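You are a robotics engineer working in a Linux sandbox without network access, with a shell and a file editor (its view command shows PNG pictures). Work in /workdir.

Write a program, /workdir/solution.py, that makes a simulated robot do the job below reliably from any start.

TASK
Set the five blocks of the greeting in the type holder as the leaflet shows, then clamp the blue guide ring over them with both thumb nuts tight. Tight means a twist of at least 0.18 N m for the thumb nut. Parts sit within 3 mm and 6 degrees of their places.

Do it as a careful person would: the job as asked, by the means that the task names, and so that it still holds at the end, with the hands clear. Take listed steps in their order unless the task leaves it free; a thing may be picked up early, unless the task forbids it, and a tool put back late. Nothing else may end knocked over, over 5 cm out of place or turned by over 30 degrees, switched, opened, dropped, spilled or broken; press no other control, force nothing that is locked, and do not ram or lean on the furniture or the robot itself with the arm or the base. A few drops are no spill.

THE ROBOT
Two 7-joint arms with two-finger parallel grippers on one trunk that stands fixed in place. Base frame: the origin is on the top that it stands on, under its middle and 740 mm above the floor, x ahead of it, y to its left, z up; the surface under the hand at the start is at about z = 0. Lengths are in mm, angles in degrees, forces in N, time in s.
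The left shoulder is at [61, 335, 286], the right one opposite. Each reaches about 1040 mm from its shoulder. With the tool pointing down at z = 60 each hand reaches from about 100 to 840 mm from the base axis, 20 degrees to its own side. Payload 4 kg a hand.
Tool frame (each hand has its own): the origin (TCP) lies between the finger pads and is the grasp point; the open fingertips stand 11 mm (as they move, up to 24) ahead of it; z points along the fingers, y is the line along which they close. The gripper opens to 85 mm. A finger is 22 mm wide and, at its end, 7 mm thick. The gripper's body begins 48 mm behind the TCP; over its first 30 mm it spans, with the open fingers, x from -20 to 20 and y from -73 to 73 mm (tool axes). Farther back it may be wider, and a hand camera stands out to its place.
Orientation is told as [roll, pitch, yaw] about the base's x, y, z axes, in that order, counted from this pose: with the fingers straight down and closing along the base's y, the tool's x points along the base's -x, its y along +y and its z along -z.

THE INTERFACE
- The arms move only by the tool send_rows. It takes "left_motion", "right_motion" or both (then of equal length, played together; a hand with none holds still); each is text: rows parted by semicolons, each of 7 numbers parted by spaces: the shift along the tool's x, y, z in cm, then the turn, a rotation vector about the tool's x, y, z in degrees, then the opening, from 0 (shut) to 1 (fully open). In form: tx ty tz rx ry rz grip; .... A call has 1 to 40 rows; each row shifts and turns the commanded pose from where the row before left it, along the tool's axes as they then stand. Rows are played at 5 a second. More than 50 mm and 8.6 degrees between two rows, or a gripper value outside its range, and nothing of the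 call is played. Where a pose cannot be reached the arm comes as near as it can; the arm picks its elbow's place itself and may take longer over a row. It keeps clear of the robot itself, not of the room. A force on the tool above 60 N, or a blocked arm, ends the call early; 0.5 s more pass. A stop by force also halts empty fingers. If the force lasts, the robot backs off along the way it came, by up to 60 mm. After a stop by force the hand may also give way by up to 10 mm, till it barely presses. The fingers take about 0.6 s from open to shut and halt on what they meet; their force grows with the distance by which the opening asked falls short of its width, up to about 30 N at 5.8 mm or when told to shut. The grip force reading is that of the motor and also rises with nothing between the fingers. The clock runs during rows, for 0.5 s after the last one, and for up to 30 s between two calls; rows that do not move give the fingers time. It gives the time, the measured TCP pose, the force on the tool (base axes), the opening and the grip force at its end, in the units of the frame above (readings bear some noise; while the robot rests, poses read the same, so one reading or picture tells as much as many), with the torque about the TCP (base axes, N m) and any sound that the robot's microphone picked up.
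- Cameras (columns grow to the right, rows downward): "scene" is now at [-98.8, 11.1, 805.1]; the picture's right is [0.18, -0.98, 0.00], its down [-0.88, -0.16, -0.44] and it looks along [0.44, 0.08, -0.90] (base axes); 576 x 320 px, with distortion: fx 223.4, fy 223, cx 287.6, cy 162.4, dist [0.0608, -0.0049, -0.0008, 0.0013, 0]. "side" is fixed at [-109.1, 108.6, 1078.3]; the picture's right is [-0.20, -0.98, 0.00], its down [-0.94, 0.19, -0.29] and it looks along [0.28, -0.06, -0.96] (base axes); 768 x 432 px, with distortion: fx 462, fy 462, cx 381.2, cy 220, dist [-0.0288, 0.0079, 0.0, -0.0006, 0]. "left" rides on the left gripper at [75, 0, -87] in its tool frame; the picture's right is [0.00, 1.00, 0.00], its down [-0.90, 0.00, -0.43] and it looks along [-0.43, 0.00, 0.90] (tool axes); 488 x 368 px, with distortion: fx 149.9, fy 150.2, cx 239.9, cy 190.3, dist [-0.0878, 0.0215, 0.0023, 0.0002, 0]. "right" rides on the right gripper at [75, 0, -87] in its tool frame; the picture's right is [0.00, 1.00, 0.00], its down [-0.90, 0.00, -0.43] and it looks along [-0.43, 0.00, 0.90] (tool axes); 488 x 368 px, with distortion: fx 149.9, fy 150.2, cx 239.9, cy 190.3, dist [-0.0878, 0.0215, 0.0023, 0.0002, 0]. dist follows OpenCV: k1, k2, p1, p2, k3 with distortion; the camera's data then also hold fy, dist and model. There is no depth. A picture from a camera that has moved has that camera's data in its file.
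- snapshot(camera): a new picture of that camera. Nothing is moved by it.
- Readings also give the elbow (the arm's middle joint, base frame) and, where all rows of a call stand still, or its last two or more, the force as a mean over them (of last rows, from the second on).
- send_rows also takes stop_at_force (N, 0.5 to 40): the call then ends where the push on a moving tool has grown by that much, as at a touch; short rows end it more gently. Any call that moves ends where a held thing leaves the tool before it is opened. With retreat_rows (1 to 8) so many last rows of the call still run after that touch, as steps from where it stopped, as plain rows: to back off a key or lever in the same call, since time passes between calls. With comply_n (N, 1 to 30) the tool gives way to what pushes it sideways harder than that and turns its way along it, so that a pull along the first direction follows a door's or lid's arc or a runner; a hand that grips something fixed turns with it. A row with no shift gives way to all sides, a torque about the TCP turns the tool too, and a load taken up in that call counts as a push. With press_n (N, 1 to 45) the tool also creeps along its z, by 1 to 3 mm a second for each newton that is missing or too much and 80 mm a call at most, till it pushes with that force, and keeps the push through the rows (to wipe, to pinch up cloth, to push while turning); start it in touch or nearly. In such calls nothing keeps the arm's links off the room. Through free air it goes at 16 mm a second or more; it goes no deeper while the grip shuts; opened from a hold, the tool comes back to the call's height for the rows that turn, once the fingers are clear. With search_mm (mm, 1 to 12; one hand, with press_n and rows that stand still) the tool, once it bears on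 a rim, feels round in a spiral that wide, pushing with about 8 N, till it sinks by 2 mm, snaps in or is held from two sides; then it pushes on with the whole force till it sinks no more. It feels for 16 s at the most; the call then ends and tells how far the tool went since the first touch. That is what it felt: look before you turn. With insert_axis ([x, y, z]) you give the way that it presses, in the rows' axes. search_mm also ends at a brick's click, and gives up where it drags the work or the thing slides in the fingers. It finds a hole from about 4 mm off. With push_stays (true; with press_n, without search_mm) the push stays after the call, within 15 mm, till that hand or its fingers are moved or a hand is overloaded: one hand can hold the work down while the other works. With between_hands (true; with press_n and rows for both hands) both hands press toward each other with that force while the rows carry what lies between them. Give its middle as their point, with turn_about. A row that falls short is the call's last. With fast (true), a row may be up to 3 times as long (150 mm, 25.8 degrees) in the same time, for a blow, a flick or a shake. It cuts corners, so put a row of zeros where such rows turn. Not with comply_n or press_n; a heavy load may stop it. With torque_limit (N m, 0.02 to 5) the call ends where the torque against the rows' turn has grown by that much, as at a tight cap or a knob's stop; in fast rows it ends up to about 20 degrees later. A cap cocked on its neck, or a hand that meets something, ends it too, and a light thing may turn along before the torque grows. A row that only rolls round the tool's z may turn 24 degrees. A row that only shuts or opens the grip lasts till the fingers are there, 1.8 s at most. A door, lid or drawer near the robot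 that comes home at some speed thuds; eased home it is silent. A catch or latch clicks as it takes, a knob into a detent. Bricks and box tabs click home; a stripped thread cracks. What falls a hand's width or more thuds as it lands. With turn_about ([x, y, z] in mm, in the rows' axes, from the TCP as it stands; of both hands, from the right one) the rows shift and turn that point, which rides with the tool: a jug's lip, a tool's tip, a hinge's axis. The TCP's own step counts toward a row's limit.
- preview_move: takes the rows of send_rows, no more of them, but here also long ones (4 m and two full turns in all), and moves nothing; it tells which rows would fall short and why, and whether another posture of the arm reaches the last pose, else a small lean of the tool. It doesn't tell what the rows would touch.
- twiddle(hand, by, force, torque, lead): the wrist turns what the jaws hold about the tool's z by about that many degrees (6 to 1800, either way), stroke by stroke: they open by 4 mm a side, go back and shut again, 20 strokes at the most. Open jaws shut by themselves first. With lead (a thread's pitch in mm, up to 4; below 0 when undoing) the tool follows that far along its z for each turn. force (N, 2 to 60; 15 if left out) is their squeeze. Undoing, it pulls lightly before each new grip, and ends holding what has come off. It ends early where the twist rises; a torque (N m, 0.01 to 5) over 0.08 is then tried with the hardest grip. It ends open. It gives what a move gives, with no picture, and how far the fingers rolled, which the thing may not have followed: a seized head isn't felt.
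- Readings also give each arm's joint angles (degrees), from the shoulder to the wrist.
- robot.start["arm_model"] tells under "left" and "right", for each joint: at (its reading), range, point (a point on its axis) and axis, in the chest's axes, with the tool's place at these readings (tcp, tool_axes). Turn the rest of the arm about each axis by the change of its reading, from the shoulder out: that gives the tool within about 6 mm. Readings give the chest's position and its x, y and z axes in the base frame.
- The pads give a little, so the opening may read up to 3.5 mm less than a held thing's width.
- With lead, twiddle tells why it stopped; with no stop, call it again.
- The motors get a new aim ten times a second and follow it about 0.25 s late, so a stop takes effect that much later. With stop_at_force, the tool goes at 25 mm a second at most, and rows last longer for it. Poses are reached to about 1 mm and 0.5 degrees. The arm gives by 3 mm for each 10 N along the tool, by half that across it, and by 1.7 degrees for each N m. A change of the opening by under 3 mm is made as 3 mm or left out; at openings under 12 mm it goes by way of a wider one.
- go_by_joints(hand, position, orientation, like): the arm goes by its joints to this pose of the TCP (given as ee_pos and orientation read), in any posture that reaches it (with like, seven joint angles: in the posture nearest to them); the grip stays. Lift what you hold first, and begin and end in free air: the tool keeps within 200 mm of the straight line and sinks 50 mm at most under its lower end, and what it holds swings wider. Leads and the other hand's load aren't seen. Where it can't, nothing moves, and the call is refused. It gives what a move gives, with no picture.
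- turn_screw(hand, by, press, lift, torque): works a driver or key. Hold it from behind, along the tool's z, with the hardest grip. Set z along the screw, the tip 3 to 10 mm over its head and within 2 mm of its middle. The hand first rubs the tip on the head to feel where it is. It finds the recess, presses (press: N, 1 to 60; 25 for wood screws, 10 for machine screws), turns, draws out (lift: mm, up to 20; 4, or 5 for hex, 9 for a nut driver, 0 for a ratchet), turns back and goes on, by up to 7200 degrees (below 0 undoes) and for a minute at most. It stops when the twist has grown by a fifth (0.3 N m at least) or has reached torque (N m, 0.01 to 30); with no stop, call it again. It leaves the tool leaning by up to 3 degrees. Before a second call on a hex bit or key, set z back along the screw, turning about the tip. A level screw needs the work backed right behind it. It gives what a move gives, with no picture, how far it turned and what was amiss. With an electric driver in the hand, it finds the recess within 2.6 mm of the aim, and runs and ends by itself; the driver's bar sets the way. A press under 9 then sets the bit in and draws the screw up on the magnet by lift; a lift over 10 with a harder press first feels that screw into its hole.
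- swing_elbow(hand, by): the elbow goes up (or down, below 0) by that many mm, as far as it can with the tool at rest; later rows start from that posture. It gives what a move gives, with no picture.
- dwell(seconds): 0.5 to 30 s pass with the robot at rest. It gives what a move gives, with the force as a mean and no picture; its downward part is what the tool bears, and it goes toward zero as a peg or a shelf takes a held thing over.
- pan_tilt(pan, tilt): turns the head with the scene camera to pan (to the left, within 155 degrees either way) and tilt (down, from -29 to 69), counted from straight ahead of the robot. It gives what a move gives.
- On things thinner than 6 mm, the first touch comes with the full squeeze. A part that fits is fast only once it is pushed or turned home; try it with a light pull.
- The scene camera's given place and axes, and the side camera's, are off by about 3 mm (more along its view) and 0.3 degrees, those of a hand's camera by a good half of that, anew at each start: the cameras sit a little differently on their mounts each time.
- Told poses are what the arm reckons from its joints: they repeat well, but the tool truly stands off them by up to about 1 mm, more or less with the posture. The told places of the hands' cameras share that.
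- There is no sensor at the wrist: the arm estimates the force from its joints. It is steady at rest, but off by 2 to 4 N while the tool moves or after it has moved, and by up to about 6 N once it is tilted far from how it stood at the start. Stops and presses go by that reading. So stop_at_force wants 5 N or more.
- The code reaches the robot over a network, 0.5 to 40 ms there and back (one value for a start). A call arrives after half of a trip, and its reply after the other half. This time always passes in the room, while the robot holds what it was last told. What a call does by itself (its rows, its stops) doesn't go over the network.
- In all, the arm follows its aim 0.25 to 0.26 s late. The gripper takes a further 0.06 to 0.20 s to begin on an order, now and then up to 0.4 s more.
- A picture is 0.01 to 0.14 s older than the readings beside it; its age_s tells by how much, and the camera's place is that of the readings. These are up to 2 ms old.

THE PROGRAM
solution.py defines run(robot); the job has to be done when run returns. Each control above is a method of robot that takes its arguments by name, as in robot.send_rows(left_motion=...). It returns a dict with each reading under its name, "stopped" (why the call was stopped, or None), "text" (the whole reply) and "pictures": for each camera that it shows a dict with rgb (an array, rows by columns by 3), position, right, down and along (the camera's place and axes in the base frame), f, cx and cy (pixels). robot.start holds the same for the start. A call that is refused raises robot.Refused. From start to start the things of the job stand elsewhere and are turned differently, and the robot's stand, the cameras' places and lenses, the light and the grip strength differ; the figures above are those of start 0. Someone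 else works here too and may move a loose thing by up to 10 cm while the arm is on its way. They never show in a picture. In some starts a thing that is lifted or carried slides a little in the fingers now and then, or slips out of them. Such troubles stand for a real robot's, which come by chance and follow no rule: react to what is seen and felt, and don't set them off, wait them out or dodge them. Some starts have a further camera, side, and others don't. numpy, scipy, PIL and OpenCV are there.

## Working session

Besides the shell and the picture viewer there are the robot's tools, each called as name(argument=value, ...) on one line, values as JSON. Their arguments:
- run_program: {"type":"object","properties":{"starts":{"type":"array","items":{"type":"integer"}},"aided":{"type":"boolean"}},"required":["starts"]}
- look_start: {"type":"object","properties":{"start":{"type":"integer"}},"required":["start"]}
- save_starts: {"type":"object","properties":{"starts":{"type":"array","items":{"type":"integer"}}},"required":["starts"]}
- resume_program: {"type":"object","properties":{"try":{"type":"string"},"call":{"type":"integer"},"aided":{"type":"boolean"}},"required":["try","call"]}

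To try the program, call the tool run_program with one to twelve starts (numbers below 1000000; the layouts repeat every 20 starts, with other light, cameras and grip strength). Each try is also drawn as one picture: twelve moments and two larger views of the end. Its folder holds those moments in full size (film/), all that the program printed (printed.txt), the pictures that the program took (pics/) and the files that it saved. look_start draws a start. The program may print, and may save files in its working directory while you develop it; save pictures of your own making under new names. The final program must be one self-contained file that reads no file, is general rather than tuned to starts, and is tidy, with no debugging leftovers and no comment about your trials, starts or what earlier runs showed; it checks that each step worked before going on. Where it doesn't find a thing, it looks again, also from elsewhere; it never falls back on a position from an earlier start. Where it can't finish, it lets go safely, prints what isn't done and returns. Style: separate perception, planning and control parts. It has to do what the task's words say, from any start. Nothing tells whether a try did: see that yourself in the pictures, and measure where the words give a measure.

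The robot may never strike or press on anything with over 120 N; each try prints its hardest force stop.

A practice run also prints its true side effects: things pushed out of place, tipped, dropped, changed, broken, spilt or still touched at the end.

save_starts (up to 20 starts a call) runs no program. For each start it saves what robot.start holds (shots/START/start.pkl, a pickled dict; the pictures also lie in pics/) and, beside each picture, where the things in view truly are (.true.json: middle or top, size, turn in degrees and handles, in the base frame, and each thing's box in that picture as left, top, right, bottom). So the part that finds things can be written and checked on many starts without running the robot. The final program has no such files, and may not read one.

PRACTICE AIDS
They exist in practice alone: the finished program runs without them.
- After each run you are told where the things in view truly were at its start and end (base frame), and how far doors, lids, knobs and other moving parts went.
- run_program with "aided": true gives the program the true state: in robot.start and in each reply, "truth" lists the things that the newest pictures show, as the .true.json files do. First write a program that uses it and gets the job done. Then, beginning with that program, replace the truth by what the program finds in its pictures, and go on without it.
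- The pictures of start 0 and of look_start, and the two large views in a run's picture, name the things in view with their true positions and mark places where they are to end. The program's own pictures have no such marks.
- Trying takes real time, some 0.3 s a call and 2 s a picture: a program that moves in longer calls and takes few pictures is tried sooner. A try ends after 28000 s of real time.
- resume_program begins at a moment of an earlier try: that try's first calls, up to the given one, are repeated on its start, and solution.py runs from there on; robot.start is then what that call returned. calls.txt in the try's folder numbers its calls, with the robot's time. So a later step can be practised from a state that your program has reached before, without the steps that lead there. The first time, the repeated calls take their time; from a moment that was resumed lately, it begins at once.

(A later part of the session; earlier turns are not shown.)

```bash
cd /workdir && cat src/g_grasp.py src/m_arm.py
```

```text
# ======================================================================================
# Planning: grasps, and the moves that bring a thing to its seat
# ======================================================================================

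LEANS = (0.0, 12.0, -12.0, 24.0, -24.0, 36.0, -36.0)
WEDGE = 12.0                # the tilt with which the last block is worked in between the others
TOP_GRIP = 4.7              # the fingers are thin over this length, and thicker behind it
FINGER_HALF = 11.0


@dataclass
class Grasp:
    tool: Pose              # in the frame of the thing
    width: float
    opening: float          # on the way to the thing
    release: float          # on the way from it
    effort: float


@dataclass
class Move:
    side: str
    grasp: Grasp
    target: Pose            # of the thing: its seat, or a free spot on the way there
    final: bool


def grasps_at(tips, yaw, width, lean=0.0, effort=0.0, gaps=(7.0, 3.5)):
    """Grasps that lean about the closing line, with the lower corners of the fingertips at the height of a point."""
    lift = FINGER_HALF * abs(np.sin(np.radians(lean)))
    tool = Pose.tool(tips + UP * lift, yaw) @ Pose(R=turn((0, lean, 0))) @ Pose(-UP * finger_reach(width))
    return [Grasp(tool, width, width + 2 * gap, width + 5.0, effort + abs(lean) / 30 + (gaps[0] - gap) / 8) for gap in gaps]


def ring_grasps(angles, leans):
    """By the wall, so that the ring stays round."""
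    return [grasp for angle in angles for flip in (90, -90) for lean in leans
            for grasp in grasps_at(39.1 * heading(angle) - UP * TOP_GRIP, angle + flip, 11.2, lean, abs(wrap(angle - 90, 180)) / 60, (5.5,))]


def seating_grasps(kind):
    """The grasps in which a thing can be put into its seat. Beside a row of blocks only the fingers' thin ends have room."""
    if kind == "ring":
        return ring_grasps((90, 270), LEANS[:5])
    if kind == "nut":
        return [grasp for yaw in range(0, 360, 15) for grasp in grasps_at(UP * (4 - NUT_HEIGHT / 2), yaw, 2 * NUT_RADIUS)]
    if kind == "lovely":
        return [grasp for yaw in (90, 270) for grasp in grasps_at(UP * (BLOCK_HEIGHT / 2 - TOP_GRIP), yaw, BLOCK_LENGTH[kind])]
    depths = (11.0, TOP_GRIP) if SLOTS[kind][1] > 0 else (TOP_GRIP,)
    return [grasp for yaw in (0, 180) for depth in depths
            for grasp in grasps_at(UP * (BLOCK_HEIGHT / 2 - depth), yaw, BLOCK_WIDTH, effort=(depths[0] - depth) / 10)]


def carrying_grasps(kind):
    """The grasps in which a thing can be set down elsewhere on the table."""
    if kind == "ring":
        return ring_grasps((90, 270, 65, 115, 245, 295, 40, 140, 220, 320), LEANS[:5])
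    if kind == "holder":
        return [grasp for y in (33.7, -33.7) for yaw in (0, 180) for lean in LEANS[:5]
                for grasp in grasps_at(np.array([0, y, POCKET_FLOOR + 1.5]), yaw, 24.4, lean, gaps=(7.5,))]
    tips = UP * (3.0 - half_size(kind)[2])
    if kind == "nut":
        return [grasp for yaw in range(0, 360, 30) for lean in LEANS for grasp in grasps_at(tips, yaw, 2 * NUT_RADIUS, lean)]
    return [grasp for yaw, width in ((0, BLOCK_WIDTH), (90, BLOCK_LENGTH[kind])) for flip in (0, 180) for lean in LEANS
            for up in (4, 15) for grasp in grasps_at(tips + UP * up, yaw + flip, width, lean, yaw / 300 + up / 20)]


def seats(kind, world):
    """Poses in the holder's frame in which a thing is where it belongs."""
    if kind in SLOTS:
        return [Pose((*SLOTS[kind], POCKET_FLOOR + BLOCK_HEIGHT / 2))]
    if kind == "ring":
        return [Pose.level(UP * (COLLAR_TOP + RING_THICK), yaw) for yaw in (0, 180)]
    taken = [world.holder.pose.inverse()(nut.pose.p)[0] for nut in world.all("nut", placed=True)]
    studs = [x for x in (STUD_X, -STUD_X) if all(x * other < 0 for other in taken)]
    return [Pose.level((x, 0, COLLAR_TOP + RING_THICK + NUT_HEIGHT / 2), yaw) for x in studs for yaw in range(0, 360, 45)]


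def wedged(seat, sign, share=1.0):
    """The last block's pose, tilted so that its foot leads with the edge on the side of that sign."""
    edge = Pose((0, sign * BLOCK_WIDTH / 2, -BLOCK_HEIGHT / 2))
    return seat @ edge @ Pose(R=turn((-sign * share * WEDGE, 0, 0))) @ edge.inverse()


def wedge_sides(side, seat, grasp, obstacles):
    """The sides to which the hand can tilt the last block, the easier first."""
    tools = {sign: wedged(seat.shifted(UP * BLOCK_HEIGHT), sign) @ grasp.tool for sign in (1, -1)}
    return sorted((sign for sign, tool in tools.items() if strain(side, tool) < np.inf and can_lower(side, tool, grasp.width, obstacles, 20.0)),
                  key=lambda sign: strain(side, tools[sign]))


def seat_strain(side, kind, tool):
    """A nut is begun with the wrist in the middle of its range."""
    return strain(side, tool) + (np.inf if kind == "nut" and abs(polar(side, tool)[3]) > 50 else 0.0)


def can_seat(side, kind, seat, grasp, obstacles):
    tool = seat @ grasp.tool
    if seat_strain(side, kind, tool) == np.inf or not can_lower(side, tool, grasp.release, obstacles):
        return False
    if kind == "nut":
        sweep = [tool @ Pose.level((0, 0, 0), angle) for angle in range(0, 360, 30)]
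        return clearances(side, sweep, 40.0, [solid for solid in obstacles if solid not in ROBOT_SOLIDS]).min() > 0
    return kind != "lovely" or bool(wedge_sides(side, seat, grasp, obstacles))


def round_holder(world, but=()):
    """The obstacles to a hand that works in the holder."""
    return solids(world, [t for t in world.things if t.placed or t.kind == "holder" or t in but])


def takes(side, pose, grasps, obstacles):
    """(cost, grasp) of the grasps in which a hand can take a thing that lies so, the easiest first."""
    for cost, grasp in sorted(((strain(side, pose @ grasp.tool) + grasp.effort, grasp) for grasp in grasps), key=lambda o: o[0]):
        if cost < np.inf and can_lower(side, pose @ grasp.tool, grasp.opening, obstacles):
            yield cost, grasp


def direct_move(side, thing, pose, world, holder=None):
    """The move that brings a thing from this pose straight into its seat, or None."""
    obstacles, round_it = solids(world, [thing]), round_holder(world, [thing])
    targets = [(holder or world.holder.pose) @ seat for seat in seats(thing.kind, world)]
    options = []
    for cost, grasp in itertools.islice(takes(side, pose, seating_grasps(thing.kind), obstacles), 6):
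        options += [(cost + seat_strain(side, thing.kind, target @ grasp.tool), grasp, target) for target in targets]
    for cost, grasp, target in sorted(options, key=lambda o: o[0]):
        if cost < np.inf and can_seat(side, thing.kind, target, grasp, round_it):
            return Move(side, grasp, target, True)
    return None


def is_free(world, kind, pose, obstacles, room):
    points = pose(outline_points(kind))
    return world.on_table(points, 40.0).all() and all(solid.distance(points).min() > room for solid in obstacles if solid is not TABLE)


def free_spots(kind, near, side, world, obstacles):
    """Places on the table that suit an arm and have room all round, the nearest to a point first."""
    height, size = (RING_THICK, TAB_END) if kind == "ring" else (half_size(kind)[2], half_size(kind)[0])
    spots = table_map(20.0)[ndimage.binary_erosion(world.table)] + UP * height
    radius = np.linalg.norm(spots[:, :2] - ARM_AXIS[side], axis=1)
    room = np.min([solid.distance(spots) for solid in obstacles if solid is not TABLE], 0) - size
    cost = np.linalg.norm(spots - near, axis=1) + 3 * np.maximum(np.abs(radius - 470) - 160, 0) + 3 * np.maximum(40 - room, 0)
    good = (radius > 260) & (radius < 700) & (room > 15) & world.on_table(spots, 50.0 + size)
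    return spots[good][np.argsort(cost[good])]


def relay_move(side, main, thing, world):
    """A move to a free spot from which the main arm can bring the thing straight into its seat, or None."""
    obstacles = solids(world, [thing])
    options = list(itertools.islice(takes(side, thing.pose, carrying_grasps(thing.kind), obstacles), 4))
    spots = [spot for spot in free_spots(thing.kind, (thing.pose.p + world.holder.pose.p) / 2, main, world, obstacles)
             if 200 < apart(spot, ARM_AXIS[side]) < 760]
    for spot in spots[:60:2] if options else ():
        targets = [Pose.level(spot, thing.pose.yaw + turned) for turned in range(0, 360, 30)]
        pairs = [(cost + strain(side, target @ grasp.tool) + abs(wrap(target.yaw - thing.pose.yaw)) / 400, grasp, target)
                 for cost, grasp in options for target in targets]
        for cost, grasp, target in sorted(pairs, key=lambda o: o[0])[:12]:
            if cost < np.inf and can_lower(side, target @ grasp.tool, grasp.opening, obstacles) and direct_move(main, thing, target, world):
                return Move(side, grasp, target, False)
    return None


def other(side):
    return "left" if side == "right" else "right"


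def next_move(main, thing, world):
    return (direct_move(main, thing, thing.pose, world) or relay_move(main, main, thing, world)
            or relay_move(other(main), main, thing, world))


def drop_off(side, kind, grasp, near, world):
    """Poses on the table in which a held thing can be set down."""
    obstacles = solids(world)
    for spot in free_spots(kind, near, side, world, obstacles)[::3]:
        targets = sorted((Pose.level(spot, yaw) for yaw in range(0, 360, 30)), key=lambda t: strain(side, t @ grasp.tool))
        for target in targets[:3]:
            if strain(side, target @ grasp.tool) < np.inf and can_lower(side, target @ grasp.tool, grasp.opening, obstacles):
                yield target


def is_workable(side, holder, world):
    """Whether an arm can put all that is still to come into a holder that stands so."""
    obstacles = [TABLE] + room_solids(world.leaflet)
    studs = [holder((x, 0, 55.0)) for x in (STUD_X, -STUD_X)]
    if not in_reach(side, [Pose.tool(stud, 0.0) for stud in studs], 12.0):
        return False
    for kind in (*SLOTS, "ring", "nut"):
        if kind != "nut" and world.one(kind, placed=True):
            continue
        grasps = seating_grasps(kind)
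        for _, alike in itertools.groupby(seats(kind, world), key=lambda seat: seat.p[0]):
            if not any(can_seat(side, kind, holder @ seat, grasp, obstacles) for seat in alike for grasp in grasps):
                return False
    return True


def holder_slide(side, main, world):
    """The shortest straight slide of the holder to where the main arm can work in it, or None."""
    holder, obstacles = world.holder, round_holder(world)
    options = list(takes(side, holder.pose, carrying_grasps("holder"), obstacles))
    for distance, turned, direction in itertools.product((15, 30, 45, 65, 90, 120, 160), (0, 20, -20), range(0, 360, 20)) if options else ():
        way = [holder.pose.nudged(share * np.r_[distance * heading(direction), 0, 0, turned]) for share in np.linspace(0.2, 1, 5)]
        short = way[-1].shifted(-8 * heading(direction))
        if all(is_free(world, "holder", pose, obstacles, 3.0) for pose in way) and is_workable(main, way[-1], world) and is_workable(main, short, world):
            for _, grasp in options:
                if all(strain(side, pose @ grasp.tool) < np.inf and can_lower(side, pose @ grasp.tool, grasp.opening, obstacles) for pose in way):
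                    return Move(side, grasp, way[-1], False)
    return None


def burden(side, holder, world):
    """A rough count of the extra moves that the job takes with this arm as the main one."""
    total = 0.0 if is_workable(side, holder, world) else 3.5
    for thing in world.things:
        if thing.kind in SMALL + ("ring",) and not thing.placed and not direct_move(side, thing, thing.pose, world, holder):
            reached = any(takes(side, thing.pose, carrying_grasps(thing.kind), solids(world, [thing])))
            total += (1.0 if reached else 3.0) * (3.0 if thing.kind == "ring" else 1.0)
    return total + abs(apart(holder.p, ARM_AXIS[side]) - 450) / 200


# ======================================================================================
# Control: one arm
# ======================================================================================

TOUCH_FORCE = 5.0
MAX_ROWS = 40


class Setback(Exception):
    """A step has not worked; it can be begun again."""


class GiveUp(Exception):
    """The job cannot be finished."""


@dataclass
class Load:
    kind: str
    grasp: Grasp
    hold: Pose              # the thing in the tool's frame


class Arm:
    """Moves one hand, and keeps track of the pose that it is told (aim) and the one that it has (pose)."""

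    def __init__(self, robot, side):
        self.robot, self.side = robot, side
        self.read(robot.start)
        self.aim = self.pose
        self.asked_opening = FULL_OPENING
        self.camera_to_tool = View(robot.start["pictures"][side]).told.inverse() @ self.pose
        self.mount = None
        self.load = None
        self.parked = False

    def read(self, reply):
        def reading(name):
            return np.array(reply[f"{self.side}_{name}"], float)

        self.pose = Pose(reading("ee_pos"), Rotation.from_euler("xyz", reading("orientation"), degrees=True).as_matrix() @ TOOL_DOWN)
        self.opening = float(reading("grip_width"))
        self.elbow, self.last_joint = reading("elbow"), reading("joint angles")[6]
        self.stopped = reply["stopped"] or ""
        self.reply = reply  #dbg

    @property
    def wrist(self):
        """The wrist's turn, counted on from the real angle of the last joint."""
        joint = self.last_joint * (1 if self.side == "right" else -1)
        return joint + wrap(polar(self.side, self.aim)[3] - joint)

    @property
    def load_points(self):
        return self.load.hold(outline_points(self.load.kind)) if self.load else None

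    def solids(self):
        wrist = self.pose((0, 0, -WRIST_TO_TCP))
        return [Solid.rod((*ARM_AXIS[self.side], SHOULDER_Z), self.elbow, 60), Solid.rod(self.elbow, wrist, 55),
                Solid.rod(wrist, self.pose((0, 0, 25)), 85)]

    def snapshot(self):
        view = View(self.robot.snapshot(camera=self.side)["pictures"][self.side], opening=self.opening)
        view.tool = view.told @ self.camera_to_tool
        return view if self.mount is None else view.remount(self.mount)

    def motion(self, poses):
        steps = (a.inverse() @ b for a, b in zip([self.aim, *poses], poses))
        rows = (" ".join(f"{v:.4f}" for v in (*step.p / 10, *turn_vector(step.R), self.asked_opening / FULL_OPENING)) for step in steps)
        return {self.side + "_motion": ";".join(rows)}

    def can_follow(self, poses):
        stride = -(-len(poses) // MAX_ROWS)
        try:
            text = self.robot.preview_move(**self.motion(poses[::-stride][::-1]))["text"]
        except self.robot.Refused:
            return False
        if "fall short" in text: note("preview", text[:300])  #dbg
        return "fall short" not in text

    def follow(self, poses, **options):
        """Go through the poses, one row each. Tells whether the last was reached without a touch."""
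        self.parked = False
        for first in range(0, len(poses), MAX_ROWS):
            part, begin = poses[first:first + MAX_ROWS], self.aim
            self.read(self.robot.send_rows(**self.motion(part), **options))
            self.aim = part[-1]
            if self.stopped:
                self.take_stop(begin)
                return False
            miss = self.aim.step_to(self.pose)
            if np.linalg.norm(miss[:3]) > 12 or np.linalg.norm(miss[3:]) > 5:
                self.aim = self.pose
                raise Setback("the arm fell short")
        return True

    def take_stop(self, begin):
        """Find the aim after a stop. Anything but a touch that was asked for is a setback."""
        way = self.aim.p - begin.p
        if "row's line" in self.stopped and np.linalg.norm(way) > 0.01:
            self.aim = self.aim.shifted(way * (way @ (self.pose.p - self.aim.p)) / (way @ way))
            return
        self.aim = self.pose
        raise Setback(self.stopped)

    def steps(self, start, goal, step, angle=6.0):
        way = start.step_to(goal)
        count = max(1, int(np.ceil(max(np.linalg.norm(way[:3]) / step, np.linalg.norm(way[3:]) / angle))))
        return [start.nudged(way * (i + 1) / count) for i in range(count)]

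    def through(self, *goals, step=12.0, angle=6.0):
        """Straight from goal to goal."""
        poses = [pose for a, b in zip([self.aim, *goals], goals) for pose in self.steps(a, b, step, angle)]
        self.follow(poses + poses[-1:])

    def rise(self, by, step=12.0):
        self.through(self.aim.shifted(UP * by), step=step)

    def lower(self, by, slow=8.0, force=TOUCH_FORCE):
        """Straight down, the last part slowly, till something is felt. Tells whether it was.
        The force reading is coarse, so only a stop that comes again at the same height counts."""
        goal, last = self.aim.shifted(-UP * by), np.inf
        while self.aim.p[2] > goal.p[2] + 0.3:
            brake = goal.shifted(UP * min(slow, self.aim.p[2] - goal.p[2]))
            poses = self.steps(self.aim, brake, 5.0) + self.steps(brake, goal, 1.5)
            if self.follow(poses, stop_at_force=force):
                return False
            if last - self.pose.p[2] < 0.8:
                return True
            last = self.pose.p[2]
        return True

    def settle(self, goal, tolerance=0.4, tries=3):
        """Come down onto a pose from just above it, and again till the reading agrees with it."""
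        self.through(goal.shifted(UP * 4), goal)
        for _ in range(tries - 1):
            miss = self.pose.step_to(goal)
            if np.hypot(*miss[:2]) < tolerance and abs(miss[5]) < 0.7 * tolerance:
                break
            aim = self.aim.nudged(0.7 * miss)
            self.through(aim.shifted(UP * 4), aim)
        note("settle", self.pose.step_to(goal).round(2))  #dbg

    def grip(self, opening):
        self.asked_opening = float(np.clip(opening, 0, FULL_OPENING))
        self.follow([self.aim] * 2)

    def travel(self, goal, obstacles):
        """Go to a pose on a way that is clear of the obstacles. Tells whether there was one."""
        for _ in range(2):
            self.trust_reading()
            ways = routes(self.side, self.aim, self.wrist, goal, self.opening, obstacles, self.load_points)
            poses = next(filter(self.can_follow, itertools.islice(ways, 5)), None)
            if poses is None:
                note("no way to", ps(goal))  #dbg
                return False
            self.follow(poses + poses[-1:])
            if np.linalg.norm(self.pose.p - goal.p) < 2.5:
                break
        self.raise_elbow()
        return True

    def trust_reading(self):
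        """In free air the hand is where it is told to be; what stops have left uncertain ends here."""
        miss = self.aim.step_to(self.pose)
        if np.linalg.norm(miss[:3]) > 1.6 or np.linalg.norm(miss[3:]) > 0.8:
            self.aim = self.pose

    def raise_elbow(self):
        upright = posture(self.side, [self.pose])[1][0]
        if np.linalg.norm(upright - self.elbow) > 110 and upright[2] - self.elbow[2] > 12:
            self.read(self.robot.swing_elbow(hand=self.side, by=float(upright[2] - self.elbow[2])))
            note("elbow", upright.round(), self.elbow)  #dbg
            self.trust_reading()
```

```bash
cd /workdir && cat src/n_cell.py src/o_skills.py
```

```text
# ======================================================================================
# Control: both arms and the cameras
# ======================================================================================

IN_HAND = {"ring": np.array([3.0, 3.0, 3.0, 3.0, 3.0, 3.0]), "nut": np.array([3.0, 1.0, 0.02, 0.01, 0.01, 0.01])}
BLOCK_IN_HAND = np.array([3.0, 1.0, 0.02, 0.01, 0.01, 1.0])


class Cell:
    """Lets one arm work while the other is out of the way, and keeps the picture of the world fresh."""

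    def __init__(self, robot):
        self.robot = robot
        self.arms = {side: Arm(robot, side) for side in ARM_AXIS}
        self.fixed_cameras = [name for name in robot.start["pictures"] if name not in ARM_AXIS]
        self.head = robot.start["head pan, tilt"]
        self.world = None
        self.last_side = None

    def fixed_views(self):
        return [View(self.robot.snapshot(camera=name)["pictures"][name]) for name in self.fixed_cameras]

    def head_views(self):
        """Pictures of the scene camera with the head turned to both sides."""
        for pan in (self.head[0] + 30, self.head[0] - 30):
            self.robot.pan_tilt(pan=float(pan), tilt=60.0)
            yield View(self.robot.snapshot(camera="scene")["pictures"]["scene"])
        self.robot.pan_tilt(pan=float(self.head[0]), tilt=float(min(self.head[1], 68.9)))

    def find_room(self):
        views = [View(picture) for picture in self.robot.start["pictures"].values()]
        leaflet = find_leaflet(views) or find_leaflet(views + list(self.head_views()))
        if leaflet is None:
            raise GiveUp("the leaflet is not to be seen")
        self.world = World(leaflet)
        for view in views:
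            self.world.observe_table(view)

    def obstacles(self, arm):
        return solids(self.world) + self.arms[other(arm.side)].solids()

    def travel(self, arm, goals):
        """Go to the first of the poses that there is a way to."""
        return any(arm.travel(goal, self.obstacles(arm)) for goal in itertools.islice(goals, 6))

    def park(self, arm):
        if not arm.parked:
            arm.parked = self.travel(arm, parking_poses(arm.side, arm.aim, arm.wrist, self.world))

    def use(self, side):
        self.park(self.arms[other(side)])
        self.last_side = side
        return self.arms[side]

    def look(self, arm):
        view = arm.snapshot()
        log_view(view)  #dbg
        if arm.load:
            view.hide([(view.tool @ arm.load.hold)(points) for points in hulls(arm.load.kind)])
        self.world.observe(view, arm.load and arm.load.kind)
        return view

    def overview(self, wide=False):
        for arm in self.arms.values():
            self.park(arm)
        for view in self.fixed_views() + (list(self.head_views()) if wide else []):
            self.world.observe(view)

    def inspect(self, point, side=None, wrist=None):
        """Take a close picture of a point, with the hand that is at work if that one gets there. Gives the view, or None."""
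        nearest = min(ARM_AXIS, key=lambda s: abs(apart(point, ARM_AXIS[s]) - 450))
        first = self.last_side or nearest
        for name in [side] if side else (first, other(first)):
            arm = self.arms[name]
            poses = list(itertools.islice(viewpoints(name, arm.aim, arm.wrist, point, self.world, wanted=wrist), 40))
            if poses and not arm.load and arm.asked_opening < 40:
                arm.grip(FULL_OPENING)
            if poses and self.travel(self.use(name), poses[::7]):
                return self.look(arm)
        return None

    def sweep(self):
        """Close pictures of all the table in front of the leaflet."""
        for depth, sign in ((90, 1), (260, -1), (430, 1)):
            for along in np.linspace(-380, 380, 5) * sign:
                point = self.world.leaflet((along, -depth, 0))
                if self.world.on_table(point, 0.0):
                    self.inspect(point)
                    yield

    def follow_hints(self, found, visits):
        """Look closely at the things that have only been seen from afar, the likeliest first."""
        while not found():
            hints = [t for t in self.world.things if t.view is None and t.kind != "rest" and not t.placed and t.visits < visits]
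            if not hints:
                return
            here = self.arms[self.last_side].pose.p if self.last_side else self.world.leaflet.p
            hint = min(hints, key=lambda t: t.visits + apart(t.pose.p, here) / 500 + apart(t.pose.p, self.world.leaflet.p) // 600
                       - min(t.sureness, 1.5) - {"holder": 4, "ring": 1.5}.get(t.kind, 0))
            hint.visits += 1
            note("hint", hint.kind, hint.pose.p.round(), hint.visits, round(hint.sureness, 2))  #dbg
            self.inspect(hint.pose.p, wrist=(None, 100, -100, 0)[(hint.visits - 1) % 4])

    def search(self, found, what):
        """Look, from ever more places, till `found` is true."""
        self.follow_hints(found, 2)
        for visits, wide in ((3, False), (4, True)):
            if not found():
                self.overview(wide)
                self.follow_hints(found, visits)
        for _ in self.sweep() if not found() else ():
            self.follow_hints(found, 1)
            if found():
                return
        if not found():
            raise GiveUp(f"{what} not found")

    def find(self, kind):
        """A loose thing of this kind that has been measured from close by."""
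        def measured():
            return [thing for thing in self.world.all(kind) if thing.view is not None]

        self.search(measured, kind)
        return measured()[0]

    def calibrate(self, arm):
        """Learn how the camera sits on the hand from three views of the holder."""
        for _ in range(3):
            wrists = (100, 0, -100) if arm.wrist > 0 else (-100, 0, 100)
            views = [self.inspect(self.find("holder").pose.p, arm.side, wrist) for wrist in wrists]
            views = [view for view in views if view is not None]
            if len(views) > 1:
                mount, fit = fit_mount(views, holder_shape, on_floor(self.world.holder.pose))
                note("mount", mount, ps(fit.pose), round(fit.share, 2), fit.count)  #dbg
                if fit.share > 0.65 and np.abs(mount[:3]).max() < 7:
                    arm.mount = mount
                    self.world.move_holder(fit.pose, views[-1])
                    return
        raise GiveUp("the holder could not be measured")


# ======================================================================================
# Control: taking things and setting them down
# ======================================================================================

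def hover(arm, tool, opening):
    """The pose above this one at which the hand and its load pass over everything."""
    return raised(tool, opening, SAFE_HEIGHT, arm.load_points)


def lift_clear(arm):
    height = SAFE_HEIGHT - lowest_point(arm.aim, arm.opening, arm.load_points)
    if height > 0:
        arm.through(arm.aim.shifted(UP * min(height, 10.0)), step=4.0)
        arm.rise(max(height - 10.0, 0.0))


def measure_load(arm, view):
    """Where the held thing is in the hand according to a picture, or None if it is not to be made out."""
    kind, expected = arm.load.kind, view.tool @ arm.load.hold
    if kind == "ring":
        fit = fit_edges([view.uncovered()], ring_shape, expected, IN_HAND[kind])
        pose, good = fit.pose, fit.share > 0.6 and fit.count > 50
    else:
        pose, misfit = fit_part(view, kind, expected, IN_HAND.get(kind, BLOCK_IN_HAND), (True, True), view.tool.R)
        good = misfit < 1.5 * GOOD_MISFIT
    note("in hand", kind, arm.load.hold.step_to(view.tool.inverse() @ pose).round(2), round(fit.share if kind == "ring" else misfit, 3))  #dbg
    return view.tool.inverse() @ pose if good else None


def take(cell, arm, thing, grasp):
    """From above a thing, go down and grip it."""
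    tool = thing.pose @ grasp.tool
    arm.through(hover(arm, tool, grasp.opening))
    if arm.lower(arm.aim.p[2] - tool.p[2], 0.0) and arm.pose.p[2] > tool.p[2] + 1.0:
        raise Setback(f"the fingers met something over the {thing.kind}")
    if abs(arm.pose.p[2] - tool.p[2]) > 0.6:
        arm.through(arm.aim.shifted(UP * 4), arm.aim.shifted(UP * 0.7 * (tool.p[2] - arm.pose.p[2])))
    arm.grip(0.0)
    note("grip", thing.kind, arm.opening, tool.step_to(arm.pose).round(1))  #dbg
    if not -2.5 < arm.opening - grasp.width < 1.2:
        arm.grip(grasp.opening)
        raise Setback(f"the grip on the {thing.kind} is not as wide as it should be")
    held = arm.pose @ grasp.tool.inverse()
    held = Pose.level((*held.p[:2], thing.pose.p[2]), held.yaw)
    arm.load = Load(thing.kind, grasp, arm.pose.inverse() @ held)
    if thing.kind != "holder":
        cell.world.forget([thing])
        arm.load.hold = measure_load(arm, arm.snapshot()) or arm.load.hold


def release(arm):
    """Open the fingers and go up. Gives the pose in which the thing was let go."""
    pose = arm.pose @ arm.load.hold
    peek(arm, "before release")  #dbg
    arm.grip(arm.load.grasp.release)
    peek(arm, "after release")  #dbg
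    arm.load = None
    lift_clear(arm)
    return pose


def check_grip(arm):
    if arm.opening < arm.load.grasp.width - 3.0:
        raise Setback(f"the {arm.load.kind} has left the fingers")


def set_down(cell, arm, targets):
    """Put the held thing on the table, in the first of these poses that can be reached and is seen to be free."""
    kind, grasp = arm.load.kind, arm.load.grasp
    for target in itertools.islice(targets, 8):
        tool = target @ arm.load.hold.inverse()
        if not cell.travel(arm, [hover(arm, tool, arm.opening)]):
            continue
        cell.look(arm)
        obstacles = solids(cell.world)
        if is_free(cell.world, kind, target, obstacles, 4.0) and can_lower(arm.side, tool, grasp.release, obstacles):
            check_grip(arm)
            arm.lower(arm.aim.p[2] - tool.p[2] + 3.0, 12.0)
            note("set down", kind, (arm.pose.p[2] - tool.p[2]).round(1))  #dbg
            pose = release(arm)
            cell.world.things.append(Thing(kind, Pose.level((*pose.p[:2], target.p[2]), pose.yaw)))
            cell.look(arm)
            return
    raise Setback(f"no place to set the {kind} down")


def slide_holder(cell, arm, move):
    holder = cell.world.holder
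    take(cell, arm, holder, move.grasp)
    arm.through(move.target @ move.grasp.tool, step=4.0, angle=1.5)
    lag = arm.aim.step_to(arm.pose)
    arm.through(arm.aim.nudged(lag * [1, 1, 0, 0, 0, 1]))
    cell.world.move_holder(release(arm), None, 0.0)
    cell.look(arm)


# ======================================================================================
# Control: putting things into their seats
# ======================================================================================

PUSH = 1.3                  # how far the hand is sent past a wall, to bring a block against it
PECKS = [(0, 0), (0.6, 0), (-0.6, 0), (0, 0.6), (0, -0.6), (0.9, 0.9), (-0.9, -0.9), (0.9, -0.9), (-0.9, 0.9)]


def bring_to_holder(cell, arm, seat):
    """Carry the load over its seat, and measure it and the holder in one picture. The seat is in the holder's frame."""
    world, load = cell.world, arm.load
    for _ in range(3):
        before = world.holder.pose
        tool = before @ seat @ load.hold.inverse()
        ahead = tool.R[:, 0] * [-1, -1, 0]
        if not cell.travel(arm, (hover(arm, tool, arm.opening).shifted(ahead * by) for by in (35.0, 15.0, 0.0))):
            raise Setback("no way to the holder")
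        view = cell.look(arm)
        check_grip(arm)
        if world.holder.view is not view:
            cell.inspect(world.holder.pose.p, arm.side)
        if world.holder.view is None:
            break
        if apart(before.p, world.holder.pose.p) < 8 and abs(wrap(before.yaw - world.holder.pose.yaw)) < 5:
            hold = measure_load(arm, view)
            if hold is None or load.kind != "ring" and np.linalg.norm(hold.p - load.hold.p) > 1.2:
                raise Setback(f"the {load.kind} has slid in the fingers")
            load.hold = hold
            if not can_seat(arm.side, load.kind, world.holder.pose @ seat, load.grasp, round_holder(world)):
                break
            return
    raise Setback("the holder is not where it can be filled")


class Slot:
    """Tool poses that put the held block at a shift from its slot, with its foot at a height."""

    def __init__(self, arm, holder):
        self.arm, self.hold = arm, arm.load.hold
        self.origin = holder @ Pose((*SLOTS[arm.load.kind], BLOCK_HEIGHT / 2))

    def block(self, x, y, height):
        return self.origin @ Pose((x, y, height))

    def __call__(self, x, y, height):
        return self.block(x, y, height) @ self.hold.inverse()

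    @property
    def height(self):
        return self.origin.inverse()((self.arm.pose @ self.hold).p)[2]

    def shift(self, x, y, z=0.0):
        return self.arm.aim.shifted(self.origin.R @ [x, y, z])

    def lower_to(self, height, slow=8.0):
        self.arm.lower(self.height - height, slow)
        note("height", round(self.height, 1), self.origin.inverse()((self.arm.pose @ self.hold).p).round(1))  #dbg
        return self.height


def seat_outer_block(arm, slot):
    """A block of the top or bottom row goes in with room to spare, and is then pushed into its corner."""
    first, outward = SLOTS[arm.load.kind][0] < 0, np.sign(SLOTS[arm.load.kind][1])
    x, y = 2.0 if first else 1.5, -2.0 * outward
    along, across = -(x + POCKET_PLAY + PUSH), outward * (POCKET_PLAY + PUSH) - y
    arm.through(slot(x, y, SAFE_HEIGHT))
    arm.settle(slot(x, y, POCKET_FLOOR + BLOCK_HEIGHT + 3), 0.8, 2)
    if not first:
        if slot.lower_to(PLATE_TOP + 2.5, 0.0) > PLATE_TOP + 5:
            raise Setback("a block caught on its neighbour")
        arm.through(slot.shift(along, 0), step=1.0)
        along = 0.3
    if slot.lower_to(POCKET_FLOOR - 2.5, 6.0) > POCKET_FLOOR + 3.5:
        raise Setback("a block caught on the pocket's rim")
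    arm.through(slot.shift(0, 0, 1.0), slot.shift(along, across, 1.0), step=1.0)
    note("pushed", slot.origin.inverse()((arm.pose @ slot.hold).p).round(1), arm.reply[arm.side + "_wrist_force"])  #dbg
    release(arm)


def seat_last_block(cell, arm, slot):
    """The middle row fills the gap: it is worked in edge first, let go when it is in the pocket, and pressed down."""
    tops, spare = POCKET_FLOOR + BLOCK_HEIGHT, 3.0
    sign = wedge_sides(arm.side, slot.block(0, 0, POCKET_FLOOR), arm.load.grasp, round_holder(cell.world))[0]

    def tilted(y, height):
        return wedged(slot.block(0, sign * y, height), sign) @ slot.hold.inverse()

    arm.through(slot(0, 0, SAFE_HEIGHT), tilted(POCKET_PLAY - spare, tops + 12), angle=4.0)
    arm.settle(tilted(POCKET_PLAY - spare, tops + 3), 0.6)
    start = arm.pose.p[2]
    felt = arm.lower(8.5)
    depth = start - arm.pose.p[2] - 3
    note("wedge", felt, round(depth, 1))  #dbg
    if depth < 0.5:
        raise Setback("the last block finds no gap")
    offset = tilted(POCKET_PLAY - spare, tops - depth).step_to(arm.aim)
    height = tops - depth + (0.8 if felt else 3.0)
    arm.through(*(pose.nudged(offset) for pose in (tilted(POCKET_PLAY - spare, height), tilted(POCKET_PLAY + 1.0, height))), step=1.0)
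    turning = [wedged(slot.block(0, sign * (POCKET_PLAY + 1.0), height), sign, share) @ slot.hold.inverse() for share in np.linspace(0.9, 0, 10)]
    arm.follow([pose.nudged(offset) for pose in turning])
    note("upright", slot.origin.inverse()((arm.pose @ slot.hold).p).round(1), arm.reply[arm.side + "_wrist_force"])  #dbg
    if slot.lower_to(tops - 7) > tops - 5:
        raise Setback("the last block caught on its neighbours")
    above = slot.shift(0, -sign * (POCKET_PLAY + 1.0), PLATE_TOP + 1.5 - slot.height)
    for x in (0.0, 0.6, -0.6, 1.2, -1.2, 0.3, -0.3, 1.8, -1.8):
        start = above.shifted(slot.origin.R[:, 0] * x)
        arm.through(start.shifted(UP * 4), start, step=3.0)
        if slot.lower_to(PLATE_TOP - 2.2) < PLATE_TOP - 1.3:
            break
    else:
        raise Setback("the last block caught on the pocket's rim")
    release(arm)


def feel_top(arm, point):
    """Press with shut fingers on a face that should be at this point. Gives how much higher it is."""
    yaw = arm.aim.yaw_and_lean()[0]
    arm.grip(0.0)
    start = max(point[2] + 13, SAFE_HEIGHT - 12)
    arm.through(Pose.tool((*point[:2], start + finger_reach(0.0)), yaw))
    arm.lower(start - point[2] + 2.5, 15.0, 8.0)
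    excess = arm.pose.p[2] - finger_reach(0.0) - point[2]
    note("pressed", round(excess, 1))  #dbg
    lift_clear(arm)
    return excess


def peck(arm, tool, above, depth, needed):
    """Come down over a seat at one small shift after another, till the load goes on by `needed`."""
    arm.through(hover(arm, tool, arm.opening))
    arm.settle(tool.shifted(UP * above), 0.35, 4)
    centre = arm.aim
    for count, (x, y) in enumerate(PECKS):
        if count:
            start = centre.shifted(tool.R @ [x, y, 0] * [1, 1, 0])
            arm.through(arm.aim.shifted(UP * (centre.p[2] + 3 - arm.aim.p[2])), start.shifted(UP * 3), start, step=4.0)
        arm.lower(depth, depth)
        note("peck", (x, y), tool.step_to(arm.pose).round(1))  #dbg
        if centre.p[2] - arm.pose.p[2] > needed:
            return True
    return False


def seat_ring(arm, target):
    tool = target @ arm.load.hold.inverse()
    above = STUD_TOP - COLLAR_TOP + 2.5
    if not peck(arm, tool, above, above + 2.0, 8.0):
        raise Setback("the ring does not go onto the studs")
    for x, y in PECKS[1:]:
        if arm.pose.p[2] - tool.p[2] < 2.2:
            break
        start = tool.shifted(UP * 7 + tool.R @ [x, y, 0] * [1, 1, 0])
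        arm.through(start, step=3.0)
        arm.lower(9.0)
        note("wiggle", (x, y), tool.step_to(arm.pose).round(1))  #dbg
    else:
        raise Setback("the ring does not go down over the blocks")
    release(arm)


def start_nut(arm, target):
    tool = target @ arm.load.hold.inverse()
    above = STUD_TOP - COLLAR_TOP - RING_THICK + 2.5
    if not peck(arm, tool, above, above, 7.0):
        raise Setback("the nut does not go onto its stud")


def tighten(arm):
    """Turn the nut between the fingers down till the twist rises. Tells whether it did."""
    arm.load = None
    for _ in range(4):
        arm.read(arm.robot.twiddle(hand=arm.side, by=1800, lead=THREAD_PITCH, torque=TIGHT_TORQUE))
        arm.aim, arm.asked_opening = arm.pose, arm.opening
        note("twiddle", arm.pose.p, arm.opening, arm.reply["t"])  #dbg
        if arm.stopped:
            break
    tight = "torque asked for" in arm.stopped
    arm.grip(2 * NUT_RADIUS + 13)
    lift_clear(arm)
    return tight
```

```bash
cd /workdir && cat src/z_job.py dev/dbg.py dev/mkresume.py dev/sum.sh
```

```text
# ======================================================================================
# The job
# ======================================================================================

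ATTEMPTS = 12


class Job:
    def __init__(self, robot):
        self.cell = Cell(robot)
        self.main = None
        self.to_do = [*SLOTS, "ring", "nut", "nut"]

    @property
    def world(self):
        return self.cell.world

    def run(self):
        self.cell.find_room()
        self.persist(self.prepare)
        self.work()

    def work(self):
        while self.to_do:
            checkpoint(self)  #dbg
            self.persist(partial(self.deliver, self.to_do[0]))
            self.to_do.pop(0)

    def persist(self, step):
        """Repeat a step till it says that it is done, and clear up after each setback."""
        for _ in range(ATTEMPTS):
            try:
                self.recover()
                if step():
                    return
            except Setback as setback:
                print("Trying again:", setback)
        raise GiveUp("too many setbacks")

    def prepare(self):
        """Find all the things, and choose the arm that fills the holder and the way round that the greeting stands."""
        def all_seen():
            return all(sum(t.view is not None for t in self.world.all(kind)) >= (2 if kind == "nut" else 1) for kind in ("holder", *self.to_do))

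        self.cell.overview()
        self.cell.search(all_seen, "a part")
        holder = self.world.holder
        options = [(side, holder.pose @ Pose.level((0, 0, 0), yaw)) for side in ARM_AXIS for yaw in (0, 180)]
        self.main, holder.pose = min(options, key=lambda option: burden(*option, self.world))
        report(self.world)  #dbg
        return True

    def ready_holder(self):
        """See to it that the main arm can work in the holder, and that it measures well."""
        for _ in range(4):
            if is_workable(self.main, self.cell.find("holder").pose, self.world):
                break
            move = holder_slide(self.main, self.main, self.world) or holder_slide(other(self.main), self.main, self.world)
            if move is None:
                raise GiveUp("the holder stands where no hand can fill it")
            arm = self.cell.use(move.side)
            holder = self.approach(arm, self.world.holder, move.grasp)
            if holder:
                slide_holder(self.cell, arm, move)
        if self.cell.arms[self.main].mount is None:
            self.cell.calibrate(self.cell.use(self.main))

    def approach(self, arm, thing, grasp):
        """Bring the open hand over a thing and look. Gives the thing if it still lies as planned."""
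        planned = thing.pose
        arm.grip(grasp.opening)
        if not self.cell.travel(arm, [hover(arm, planned @ grasp.tool, grasp.opening)]):
            raise Setback(f"no way to the {thing.kind}")
        view = self.cell.look(arm)
        for found in self.world.all(thing.kind):
            if found.view is not view and found is thing:
                view = self.cell.inspect(thing.pose.p, arm.side)
        for found in self.world.all(thing.kind):
            turned = 0.0 if thing.kind == "nut" else wrap(found.pose.yaw - planned.yaw)
            if found.view is view and apart(found.pose.p, planned.p) < 8 and abs(turned) < 8:
                clear = can_lower(arm.side, found.pose @ grasp.tool, grasp.opening, solids(self.world, [found]))
                return found if clear else None
        if thing in self.world.things and thing.view is not view:
            thing.view = None
        return None

    def deliver(self, kind):
        """One move of a thing toward its seat. Tells whether it is there."""
        self.ready_holder()
        self.cell.find(kind)
        things = [thing for thing in self.world.all(kind) if thing.view is not None]
        moves = [(thing, move) for thing in things for move in [next_move(self.main, thing, self.world)] if move]
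        if not moves:
            raise GiveUp(f"no hand can take the {kind} where it lies")
        thing, move = max(moves, key=lambda option: option[1].final)
        note("move", kind, move.side, move.final, ps(thing.pose), ps(move.target))  #dbg
        seat = self.world.holder.pose.inverse() @ move.target
        arm = self.cell.use(move.side)
        thing = self.approach(arm, thing, move.grasp)
        if thing is None:
            return False
        take(self.cell, arm, thing, move.grasp)
        lift_clear(arm)
        check_grip(arm)
        if not move.final:
            set_down(self.cell, arm, itertools.chain([move.target], drop_off(arm.side, kind, move.grasp, move.target.p, self.world)))
            return False
        bring_to_holder(self.cell, arm, seat)
        self.seat(arm, kind, seat)
        self.world.things.append(Thing(kind, self.world.holder.pose @ seat, placed=True))
        self.cell.look(arm)
        return True

    def seat(self, arm, kind, seat):
        target = self.world.holder.pose @ seat
        if kind == "nut":
            start_nut(arm, target)
            if not tighten(arm) or feel_top(arm, target(UP * NUT_HEIGHT / 2)) > 2.5:
                raise GiveUp("a nut does not come tight")
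        elif kind == "ring":
            seat_ring(arm, target)
        elif kind == "lovely":
            seat_last_block(self.cell, arm, Slot(arm, self.world.holder.pose))
            if feel_top(arm, target(UP * BLOCK_HEIGHT / 2)) > 2.0:
                raise GiveUp("the last block does not go down")
        else:
            seat_outer_block(arm, Slot(arm, self.world.holder.pose))

    def recover(self):
        """Bring the hands up clear and empty."""
        for arm in self.cell.arms.values():
            if arm.load and arm.load.kind == "holder":
                release(arm)
            if arm.load and arm.opening < arm.load.grasp.width - 3.0:
                self.world.things.append(Thing("unknown", Pose(arm.pose.p * [1, 1, 0]), sureness=2.0))
                arm.load = None
            lift_clear(arm)
            if arm.load:
                set_down(self.cell, arm, drop_off(arm.side, arm.load.kind, arm.load.grasp, arm.pose.p, self.world))


def conclude(job, work):
    try:
        work()
    except GiveUp as trouble:
        print(f"Not done: {', '.join(job.to_do)} ({trouble})")
        if job.world:
            job.recover()
    else:
        print("Done: the greeting is set, and the ring is clamped with both nuts tight.")


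def run(robot):
    job = Job(robot)
    conclude(job, job.run)


import pickle, time
np.set_printoptions(suppress=True, linewidth=200, precision=2)
QUIET = []
LOG = {'n': 0, 'calls': 0, 'truth': None, 't0': time.time(), 'robot': None}
def note(*a):
    if not QUIET: print('   [%d]' % LOG['calls'], *a)
def show(a, tag=''):
    r = a.reply; e = a.aim.step_to(a.pose)
    print('%-8s' % tag, a.pose.p.round(1), 'err', e.round(1), 'F', r[a.side+'_wrist_force'], 'w', a.opening, 'q', r[a.side+'_joint angles'], (a.stopped or '')[:90], r['t'])
def packed(v):
    d = dict(v.__dict__); d['rgb'] = d['rgb'].astype(np.float16); d.pop('masks', None)
    for k in ('told', 'camera', 'tool'):
        if d[k] is not None: d[k] = (d[k].p, d[k].R)
    return d
def keep(v, name):
    pickle.dump(packed(v), open(name+'.pkl', 'wb')); return v
def load(name):
    d = pickle.load(open(name, 'rb')); v = View.__new__(View); d['rgb'] = balanced(d['rgb'].astype(np.float32))
    for k in ('told', 'camera', 'tool'):
        if d[k] is not None: d[k] = Pose(*d[k])
    d.setdefault('blind', np.zeros(d['rgb'].shape[:2], np.uint8))
    v.__dict__.update(d); return v
def log_view(v):
    v.truth = LOG['truth']
    keep(v, 'v%03d' % LOG['calls']); note('view', v.tool.p.round() if v.tool else '')
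def true(r, name):
    t = [t for t in r['truth'] if t['name'].startswith({'a': 'shortest', 'nut': 'thumb', 'ring': 'guide', 'holder': 'type h', 'rest': 'ring rest'}.get(name, name))]
    return [Pose.level(x['centre'], x['yaw']) for x in t]
def ps(P): return '%s yaw %.2f tilt %.2f' % (P.p.round(2), P.yaw, P.tilt)
def report(world):
    note('leaflet', ps(world.leaflet))
    for t in world.things: note('thing', t.kind, ps(t.pose), t.view is not None, round(t.sureness, 2))
def flat(o):
    if isinstance(o, Pose): return ('Pose', o.p, o.R)
    if isinstance(o, View): return ('View',)
    if isinstance(o, (Thing, World, Arm, Load, Grasp, Cell, Job)): return ('obj', type(o).__name__, {k: flat(v) for k, v in o.__dict__.items() if k not in ('robot', 'reply')})
    if isinstance(o, list): return [flat(v) for v in o]
    if isinstance(o, dict): return {k: flat(v) for k, v in o.items()}
    return o
def unflat(o, robot):
    if isinstance(o, tuple) and o and isinstance(o[0], str):
        if o[0] == 'Pose': return Pose(*o[1:])
        if o[0] == 'View': return View.__new__(View)
        if o[0] == 'obj':
            x = globals()[o[1]].__new__(globals()[o[1]]); x.__dict__.update({k: unflat(v, robot) for k, v in o[2].items()})
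            if o[1] in ('Arm', 'Cell'): x.robot = robot
            return x
    if isinstance(o, list): return [unflat(v, robot) for v in o]
    if isinstance(o, dict): return {k: unflat(v, robot) for k, v in o.items()}
    return o
def checkpoint(job):
    pickle.dump(flat(job), open('cp%03d.pkl' % LOG['calls'], 'wb')); print('== checkpoint', LOG['calls'], job.to_do[:1], 'real %.0f' % (time.time()-LOG['t0']))
class Counted:
    def __init__(self, robot): self.robot = robot; self.start = robot.start; self.Refused = robot.Refused
    def __getattr__(self, name):
        f = getattr(self.robot, name)
        def call(**k):
            LOG['calls'] += 1
            r = f(**k)
            if r.get('stopped') and "row's line" not in r['stopped']: note('STOP', r['stopped'][:200])
            if name == 'snapshot' and r.get('truth'): LOG['truth'] = r['truth']
            for line in r.get('text', '').split('\n'):
                if any(w in line.lower() for w in ('sound', 'heard', 'thud', 'crack', 'click')): note('SOUND', line[:200])
            for key in r:
                if 'sound' in key or 'hear' in key or 'micro' in key: note('SOUND', key, r[key])
            return r
        return call
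plain_run = run
def run(robot):
    plain_run(Counted(robot))
def peek(arm, tag=''):
    v = arm.snapshot(); log_view(v); note('peek', tag, arm.opening, arm.reply[arm.side + '_wrist_force'])
# mkresume.py RUN CALL [exp.py] : builds solution.py that goes on from a checkpoint
import sys,glob,base64,subprocess,zlib
d=sorted(glob.glob('runs/%s*'%sys.argv[1]))[0]; n=int(sys.argv[2])
data=base64.b64encode(zlib.compress(open(f'{d}/cp{n:03d}.pkl','rb').read())).decode()
extra=open(sys.argv[3]).read() if len(sys.argv)>3 else 'def go_on(job):\n    conclude(job, job.work)\n'
open('dev/_resume.py','w').write(f'''
import base64, zlib
{extra}
def run(robot):
    LOG['calls'] = {n}
    robot = Counted(robot)
    job = unflat(pickle.loads(zlib.decompress(base64.b64decode("{data}"))), robot)
    for arm in job.cell.arms.values(): arm.read(robot.start)
    go_on(job)
''')
subprocess.run(['./build.sh','dev','dev/_resume.py'],check=True)
print('resume', d.split('/')[-1], n)
#!/bin/bash
for d in runs/$1*; do echo "=== $d"; grep -E "checkpoint|Trying|STOP|SOUND|move |peck|wiggle|pressed|no way|mount|wedge|preview|height|pushed|TORQUE|one:|stray" $d/printed.txt | cut -c1-${2:-130} ; done
```

```bash
cd /workdir && cat dev/t18.py dev/t7.py dev/rp.py dev/ph.py; ls runs
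```

```text
from sol import *
from vis import *
import glob,sys,time
NAMES={'shortest':'a','thumb':'nut','guide':'ring','type':'holder','ring':'rest'}
def kind_of(t): w=t['name'].split()[0]; return NAMES.get(w,w)
def known_from(truth,skip):
    out=[]
    for t in truth:
        k=kind_of(t)
        if k=='leaflet' or t is skip or t['tilt']>4: continue
        z={'holder':0,'rest':0,'ring':t['foot_top_z'][1]}.get(k,np.mean(t['foot_top_z']))
        out.append(Thing(k,Pose.level((*t['centre'][:2],z),t['yaw'])))
    return out
def draw(views,kind,pose,h=50):
    ims=[]
    for v in views:
        u,w=np.clip(v.project(pose.p),-100,600).astype(int); f=300/(2*h)
        im=up(np.clip(np.pad(v.rgb,((400,400),(400,400),(0,0)))*1.25,0,255).astype(np.uint8)[w+400-h:w+400+h,u+400-h:u+400+h],f)
        pts=skin(kind)[0][::2] if kind in('ring',) else corners(kind)
        if kind in BLOCK_LENGTH: pts=np.vstack([pts,UP*11.5])
        for q,c in zip((v.project(pose(pts))-[u-h,w-h]+0.5)*f,pts): cv2.circle(im,tuple(q.astype(int)),2,(255,0,255) if c[2]>0 else (0,255,0),-1)
        ims.append(im)
    return ims
if __name__=='__main__':
    ims=[]
    for run,ns,kind in (('016_start16',(110,118,136,139),'have'),('016_start7',(241,245,259,273),'ring'),('016_start7',(476,491,500,525),'nut'),('016_start8',(106,109,114,169),'a')):
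        V=[load(f'runs/{run}/v{n:03d}.pkl') for n in ns]
        for v in V:
            if not np.allclose(v.camera.p,v.told.p): v.camera=v.camera.shifted(UP*1.1)
        if run=='016_start7' and kind=='ring': V=[load(f'runs/{run}/v{n:03d}.pkl') for n in (238,241,245,249)]
        if run=='016_start8': V=[load(f'runs/{run}/v{n:03d}.pkl') for n in (106,109,114,111)]
        t=max((t for t in V[0].truth if kind_of(t)==kind),key=lambda t:t['tilt']); print('TRUE',t)
        t0=time.time(); r=StraySearch(V,kind,np.array(t['centre'])+[20,-15,0],known_from(V[0].truth,t)).run(); print(r and (r[0],ps(r[1])),time.time()-t0)
        if r: ims+=draw(V,kind,r[1],90 if kind=='ring' else 35)
    save(grid(ims,4))
from sol import *
from truth import truth, start
import time,sys
def true_world(s):
    T=truth(s); g=lambda n:[Pose.level(t['centre'],t['yaw']) for t in T if n in t['name']]
    w=World(g('leaflet')[0]@Pose([0,-96.5,-133]))
    S=start(s)
    for c,p in S['pictures'].items():
        w.table |= ndimage.binary_opening(View(p).mask_at("table", table_map(20.0)) > 0.9, np.ones((3, 3)))
    w.table = ndimage.binary_closing(w.table, np.ones((5,5)))
    def add(k,p,z): p.p[2]=z; w.things.append(Thing(k,p))
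    add('holder',g('holder')[0],0); add('ring',g('guide')[0],18); add('rest',g('rest')[0],0)
    for k in SLOTS: add(k,g({'a':'shortest'}.get(k,k))[0],11.5)
    for p in g('nut'): add('nut',Pose(p.p),7.5)
    return w
if __name__=='__main__':
  for s in map(int,sys.argv[1:]) if sys.argv[1:] else range(20):
    w=true_world(s); t=time.time()
    opts=sorted((burden(side,w.holder.pose@Pose.level((0,0,0),k),w),side,k) for side in ARM_AXIS for k in (0,180))
    _,main,k=opts[0]; w.holder.pose=w.holder.pose@Pose.level((0,0,0),k)
    out='%2d %s %s t%.1f'%(s,main,[(round(b,1),sd[0]) for b,sd,_ in opts],time.time()-t)
    if not is_workable(main,w.holder.pose,w):
        t=time.time(); m=holder_slide(main,main,w) or holder_slide(other(main),main,w)
        if m: out+=' SLIDE %s %s t%.1f'%(m.side[0],w.holder.pose.step_to(m.target)[[0,1,5]].round(),time.time()-t); w.holder.pose=m.target
        else: out+=' NO SLIDE'; print(out); continue
    for kind in (*SLOTS,'ring','nut','nut'):
        th=w.one(kind); t=time.time(); out+=' | '+kind
        for i in range(3):
            m=next_move(main,th,w)
            if m is None: out+=' NONE'; break
            lean=np.linalg.norm(m.grasp.tool.yaw_and_lean()[1])
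            if not m.final: out+=' R(%s,%d,w%d)'%(m.side[0],lean,m.grasp.width)
            elif lean>1: out+=' lean%d'%lean
            th.pose=m.target
            if m.final: break
        th.placed=True
        if time.time()-t>1: out+=' t%.1f'%(time.time()-t)
    print(out,flush=True)
from sol import *
import glob,json,sys,os
from PIL import Image
def pic(f):
    d=json.load(open(f[:-4]+'.json')); d['rgb']=np.array(Image.open(f).convert('RGB')); return d
def fixed(d): return [(f,View(pic(f))) for f in sorted(glob.glob(d+'/pics/*_s*.png'))]
if __name__=='__main__':
    d=glob.glob('runs/%s*'%sys.argv[1])[0]
    F=fixed(d); w=World(find_leaflet([v for f,v in F[:2]]))
    for f,v in F[:2]: w.observe_table(v)
    for f,v in F[2:4]:
        print(f); w.observe(v); report(w)
    for n in sys.argv[2:]:
        print('view',n); before=set(map(id,w.things)); w.observe(load(f'{d}/v{int(n):03d}.pkl'))
        for t in w.things:
            if id(t) not in before: print('      NEW',t.kind,ps(t.pose),t.radius)
from sol import *
from vis import *
import sys,glob
# ph.py run n ... : zoom on the true holder (or name given as n:name[:half])
d=sorted(glob.glob('runs/%s*'%sys.argv[1]))[0]; ims=[]
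for a in sys.argv[2:]:
    n,*r=a.split(':'); v=load(f'{d}/v{int(n):03d}.pkl'); name=r[0] if r else 'holder'; h=int(r[1]) if len(r)>1 else 70
    t=[t for t in v.truth if name in t['name']]
    c=min(t,key=lambda t:apart(t['centre'],v.tool.p))['centre'] if t else v.tool([0,0,24])
    u,w=np.clip(v.project(np.array(c,float)),-100,600).astype(int)
    im=np.clip(np.pad(v.rgb,((400,400),(400,400),(0,0)))*1.25,0,255).astype(np.uint8)[w+400-h:w+400+h,u+400-h:u+400+h]
    im=up(im,360/(2*h)); cv2.putText(im,n,(5,20),0,0.6,(255,255,0),1); ims.append(im)
save(grid(ims,4))
002_start1
003_start0
004_start0
005_start0
006_start0
007_start0
008_start0
009_start0
010_start0
011_start0
012_start1
013_start2
013_start3
013_start4
013_start5
014_start3
015_start3
016_start16
016_start7
016_start8
016_start9
```

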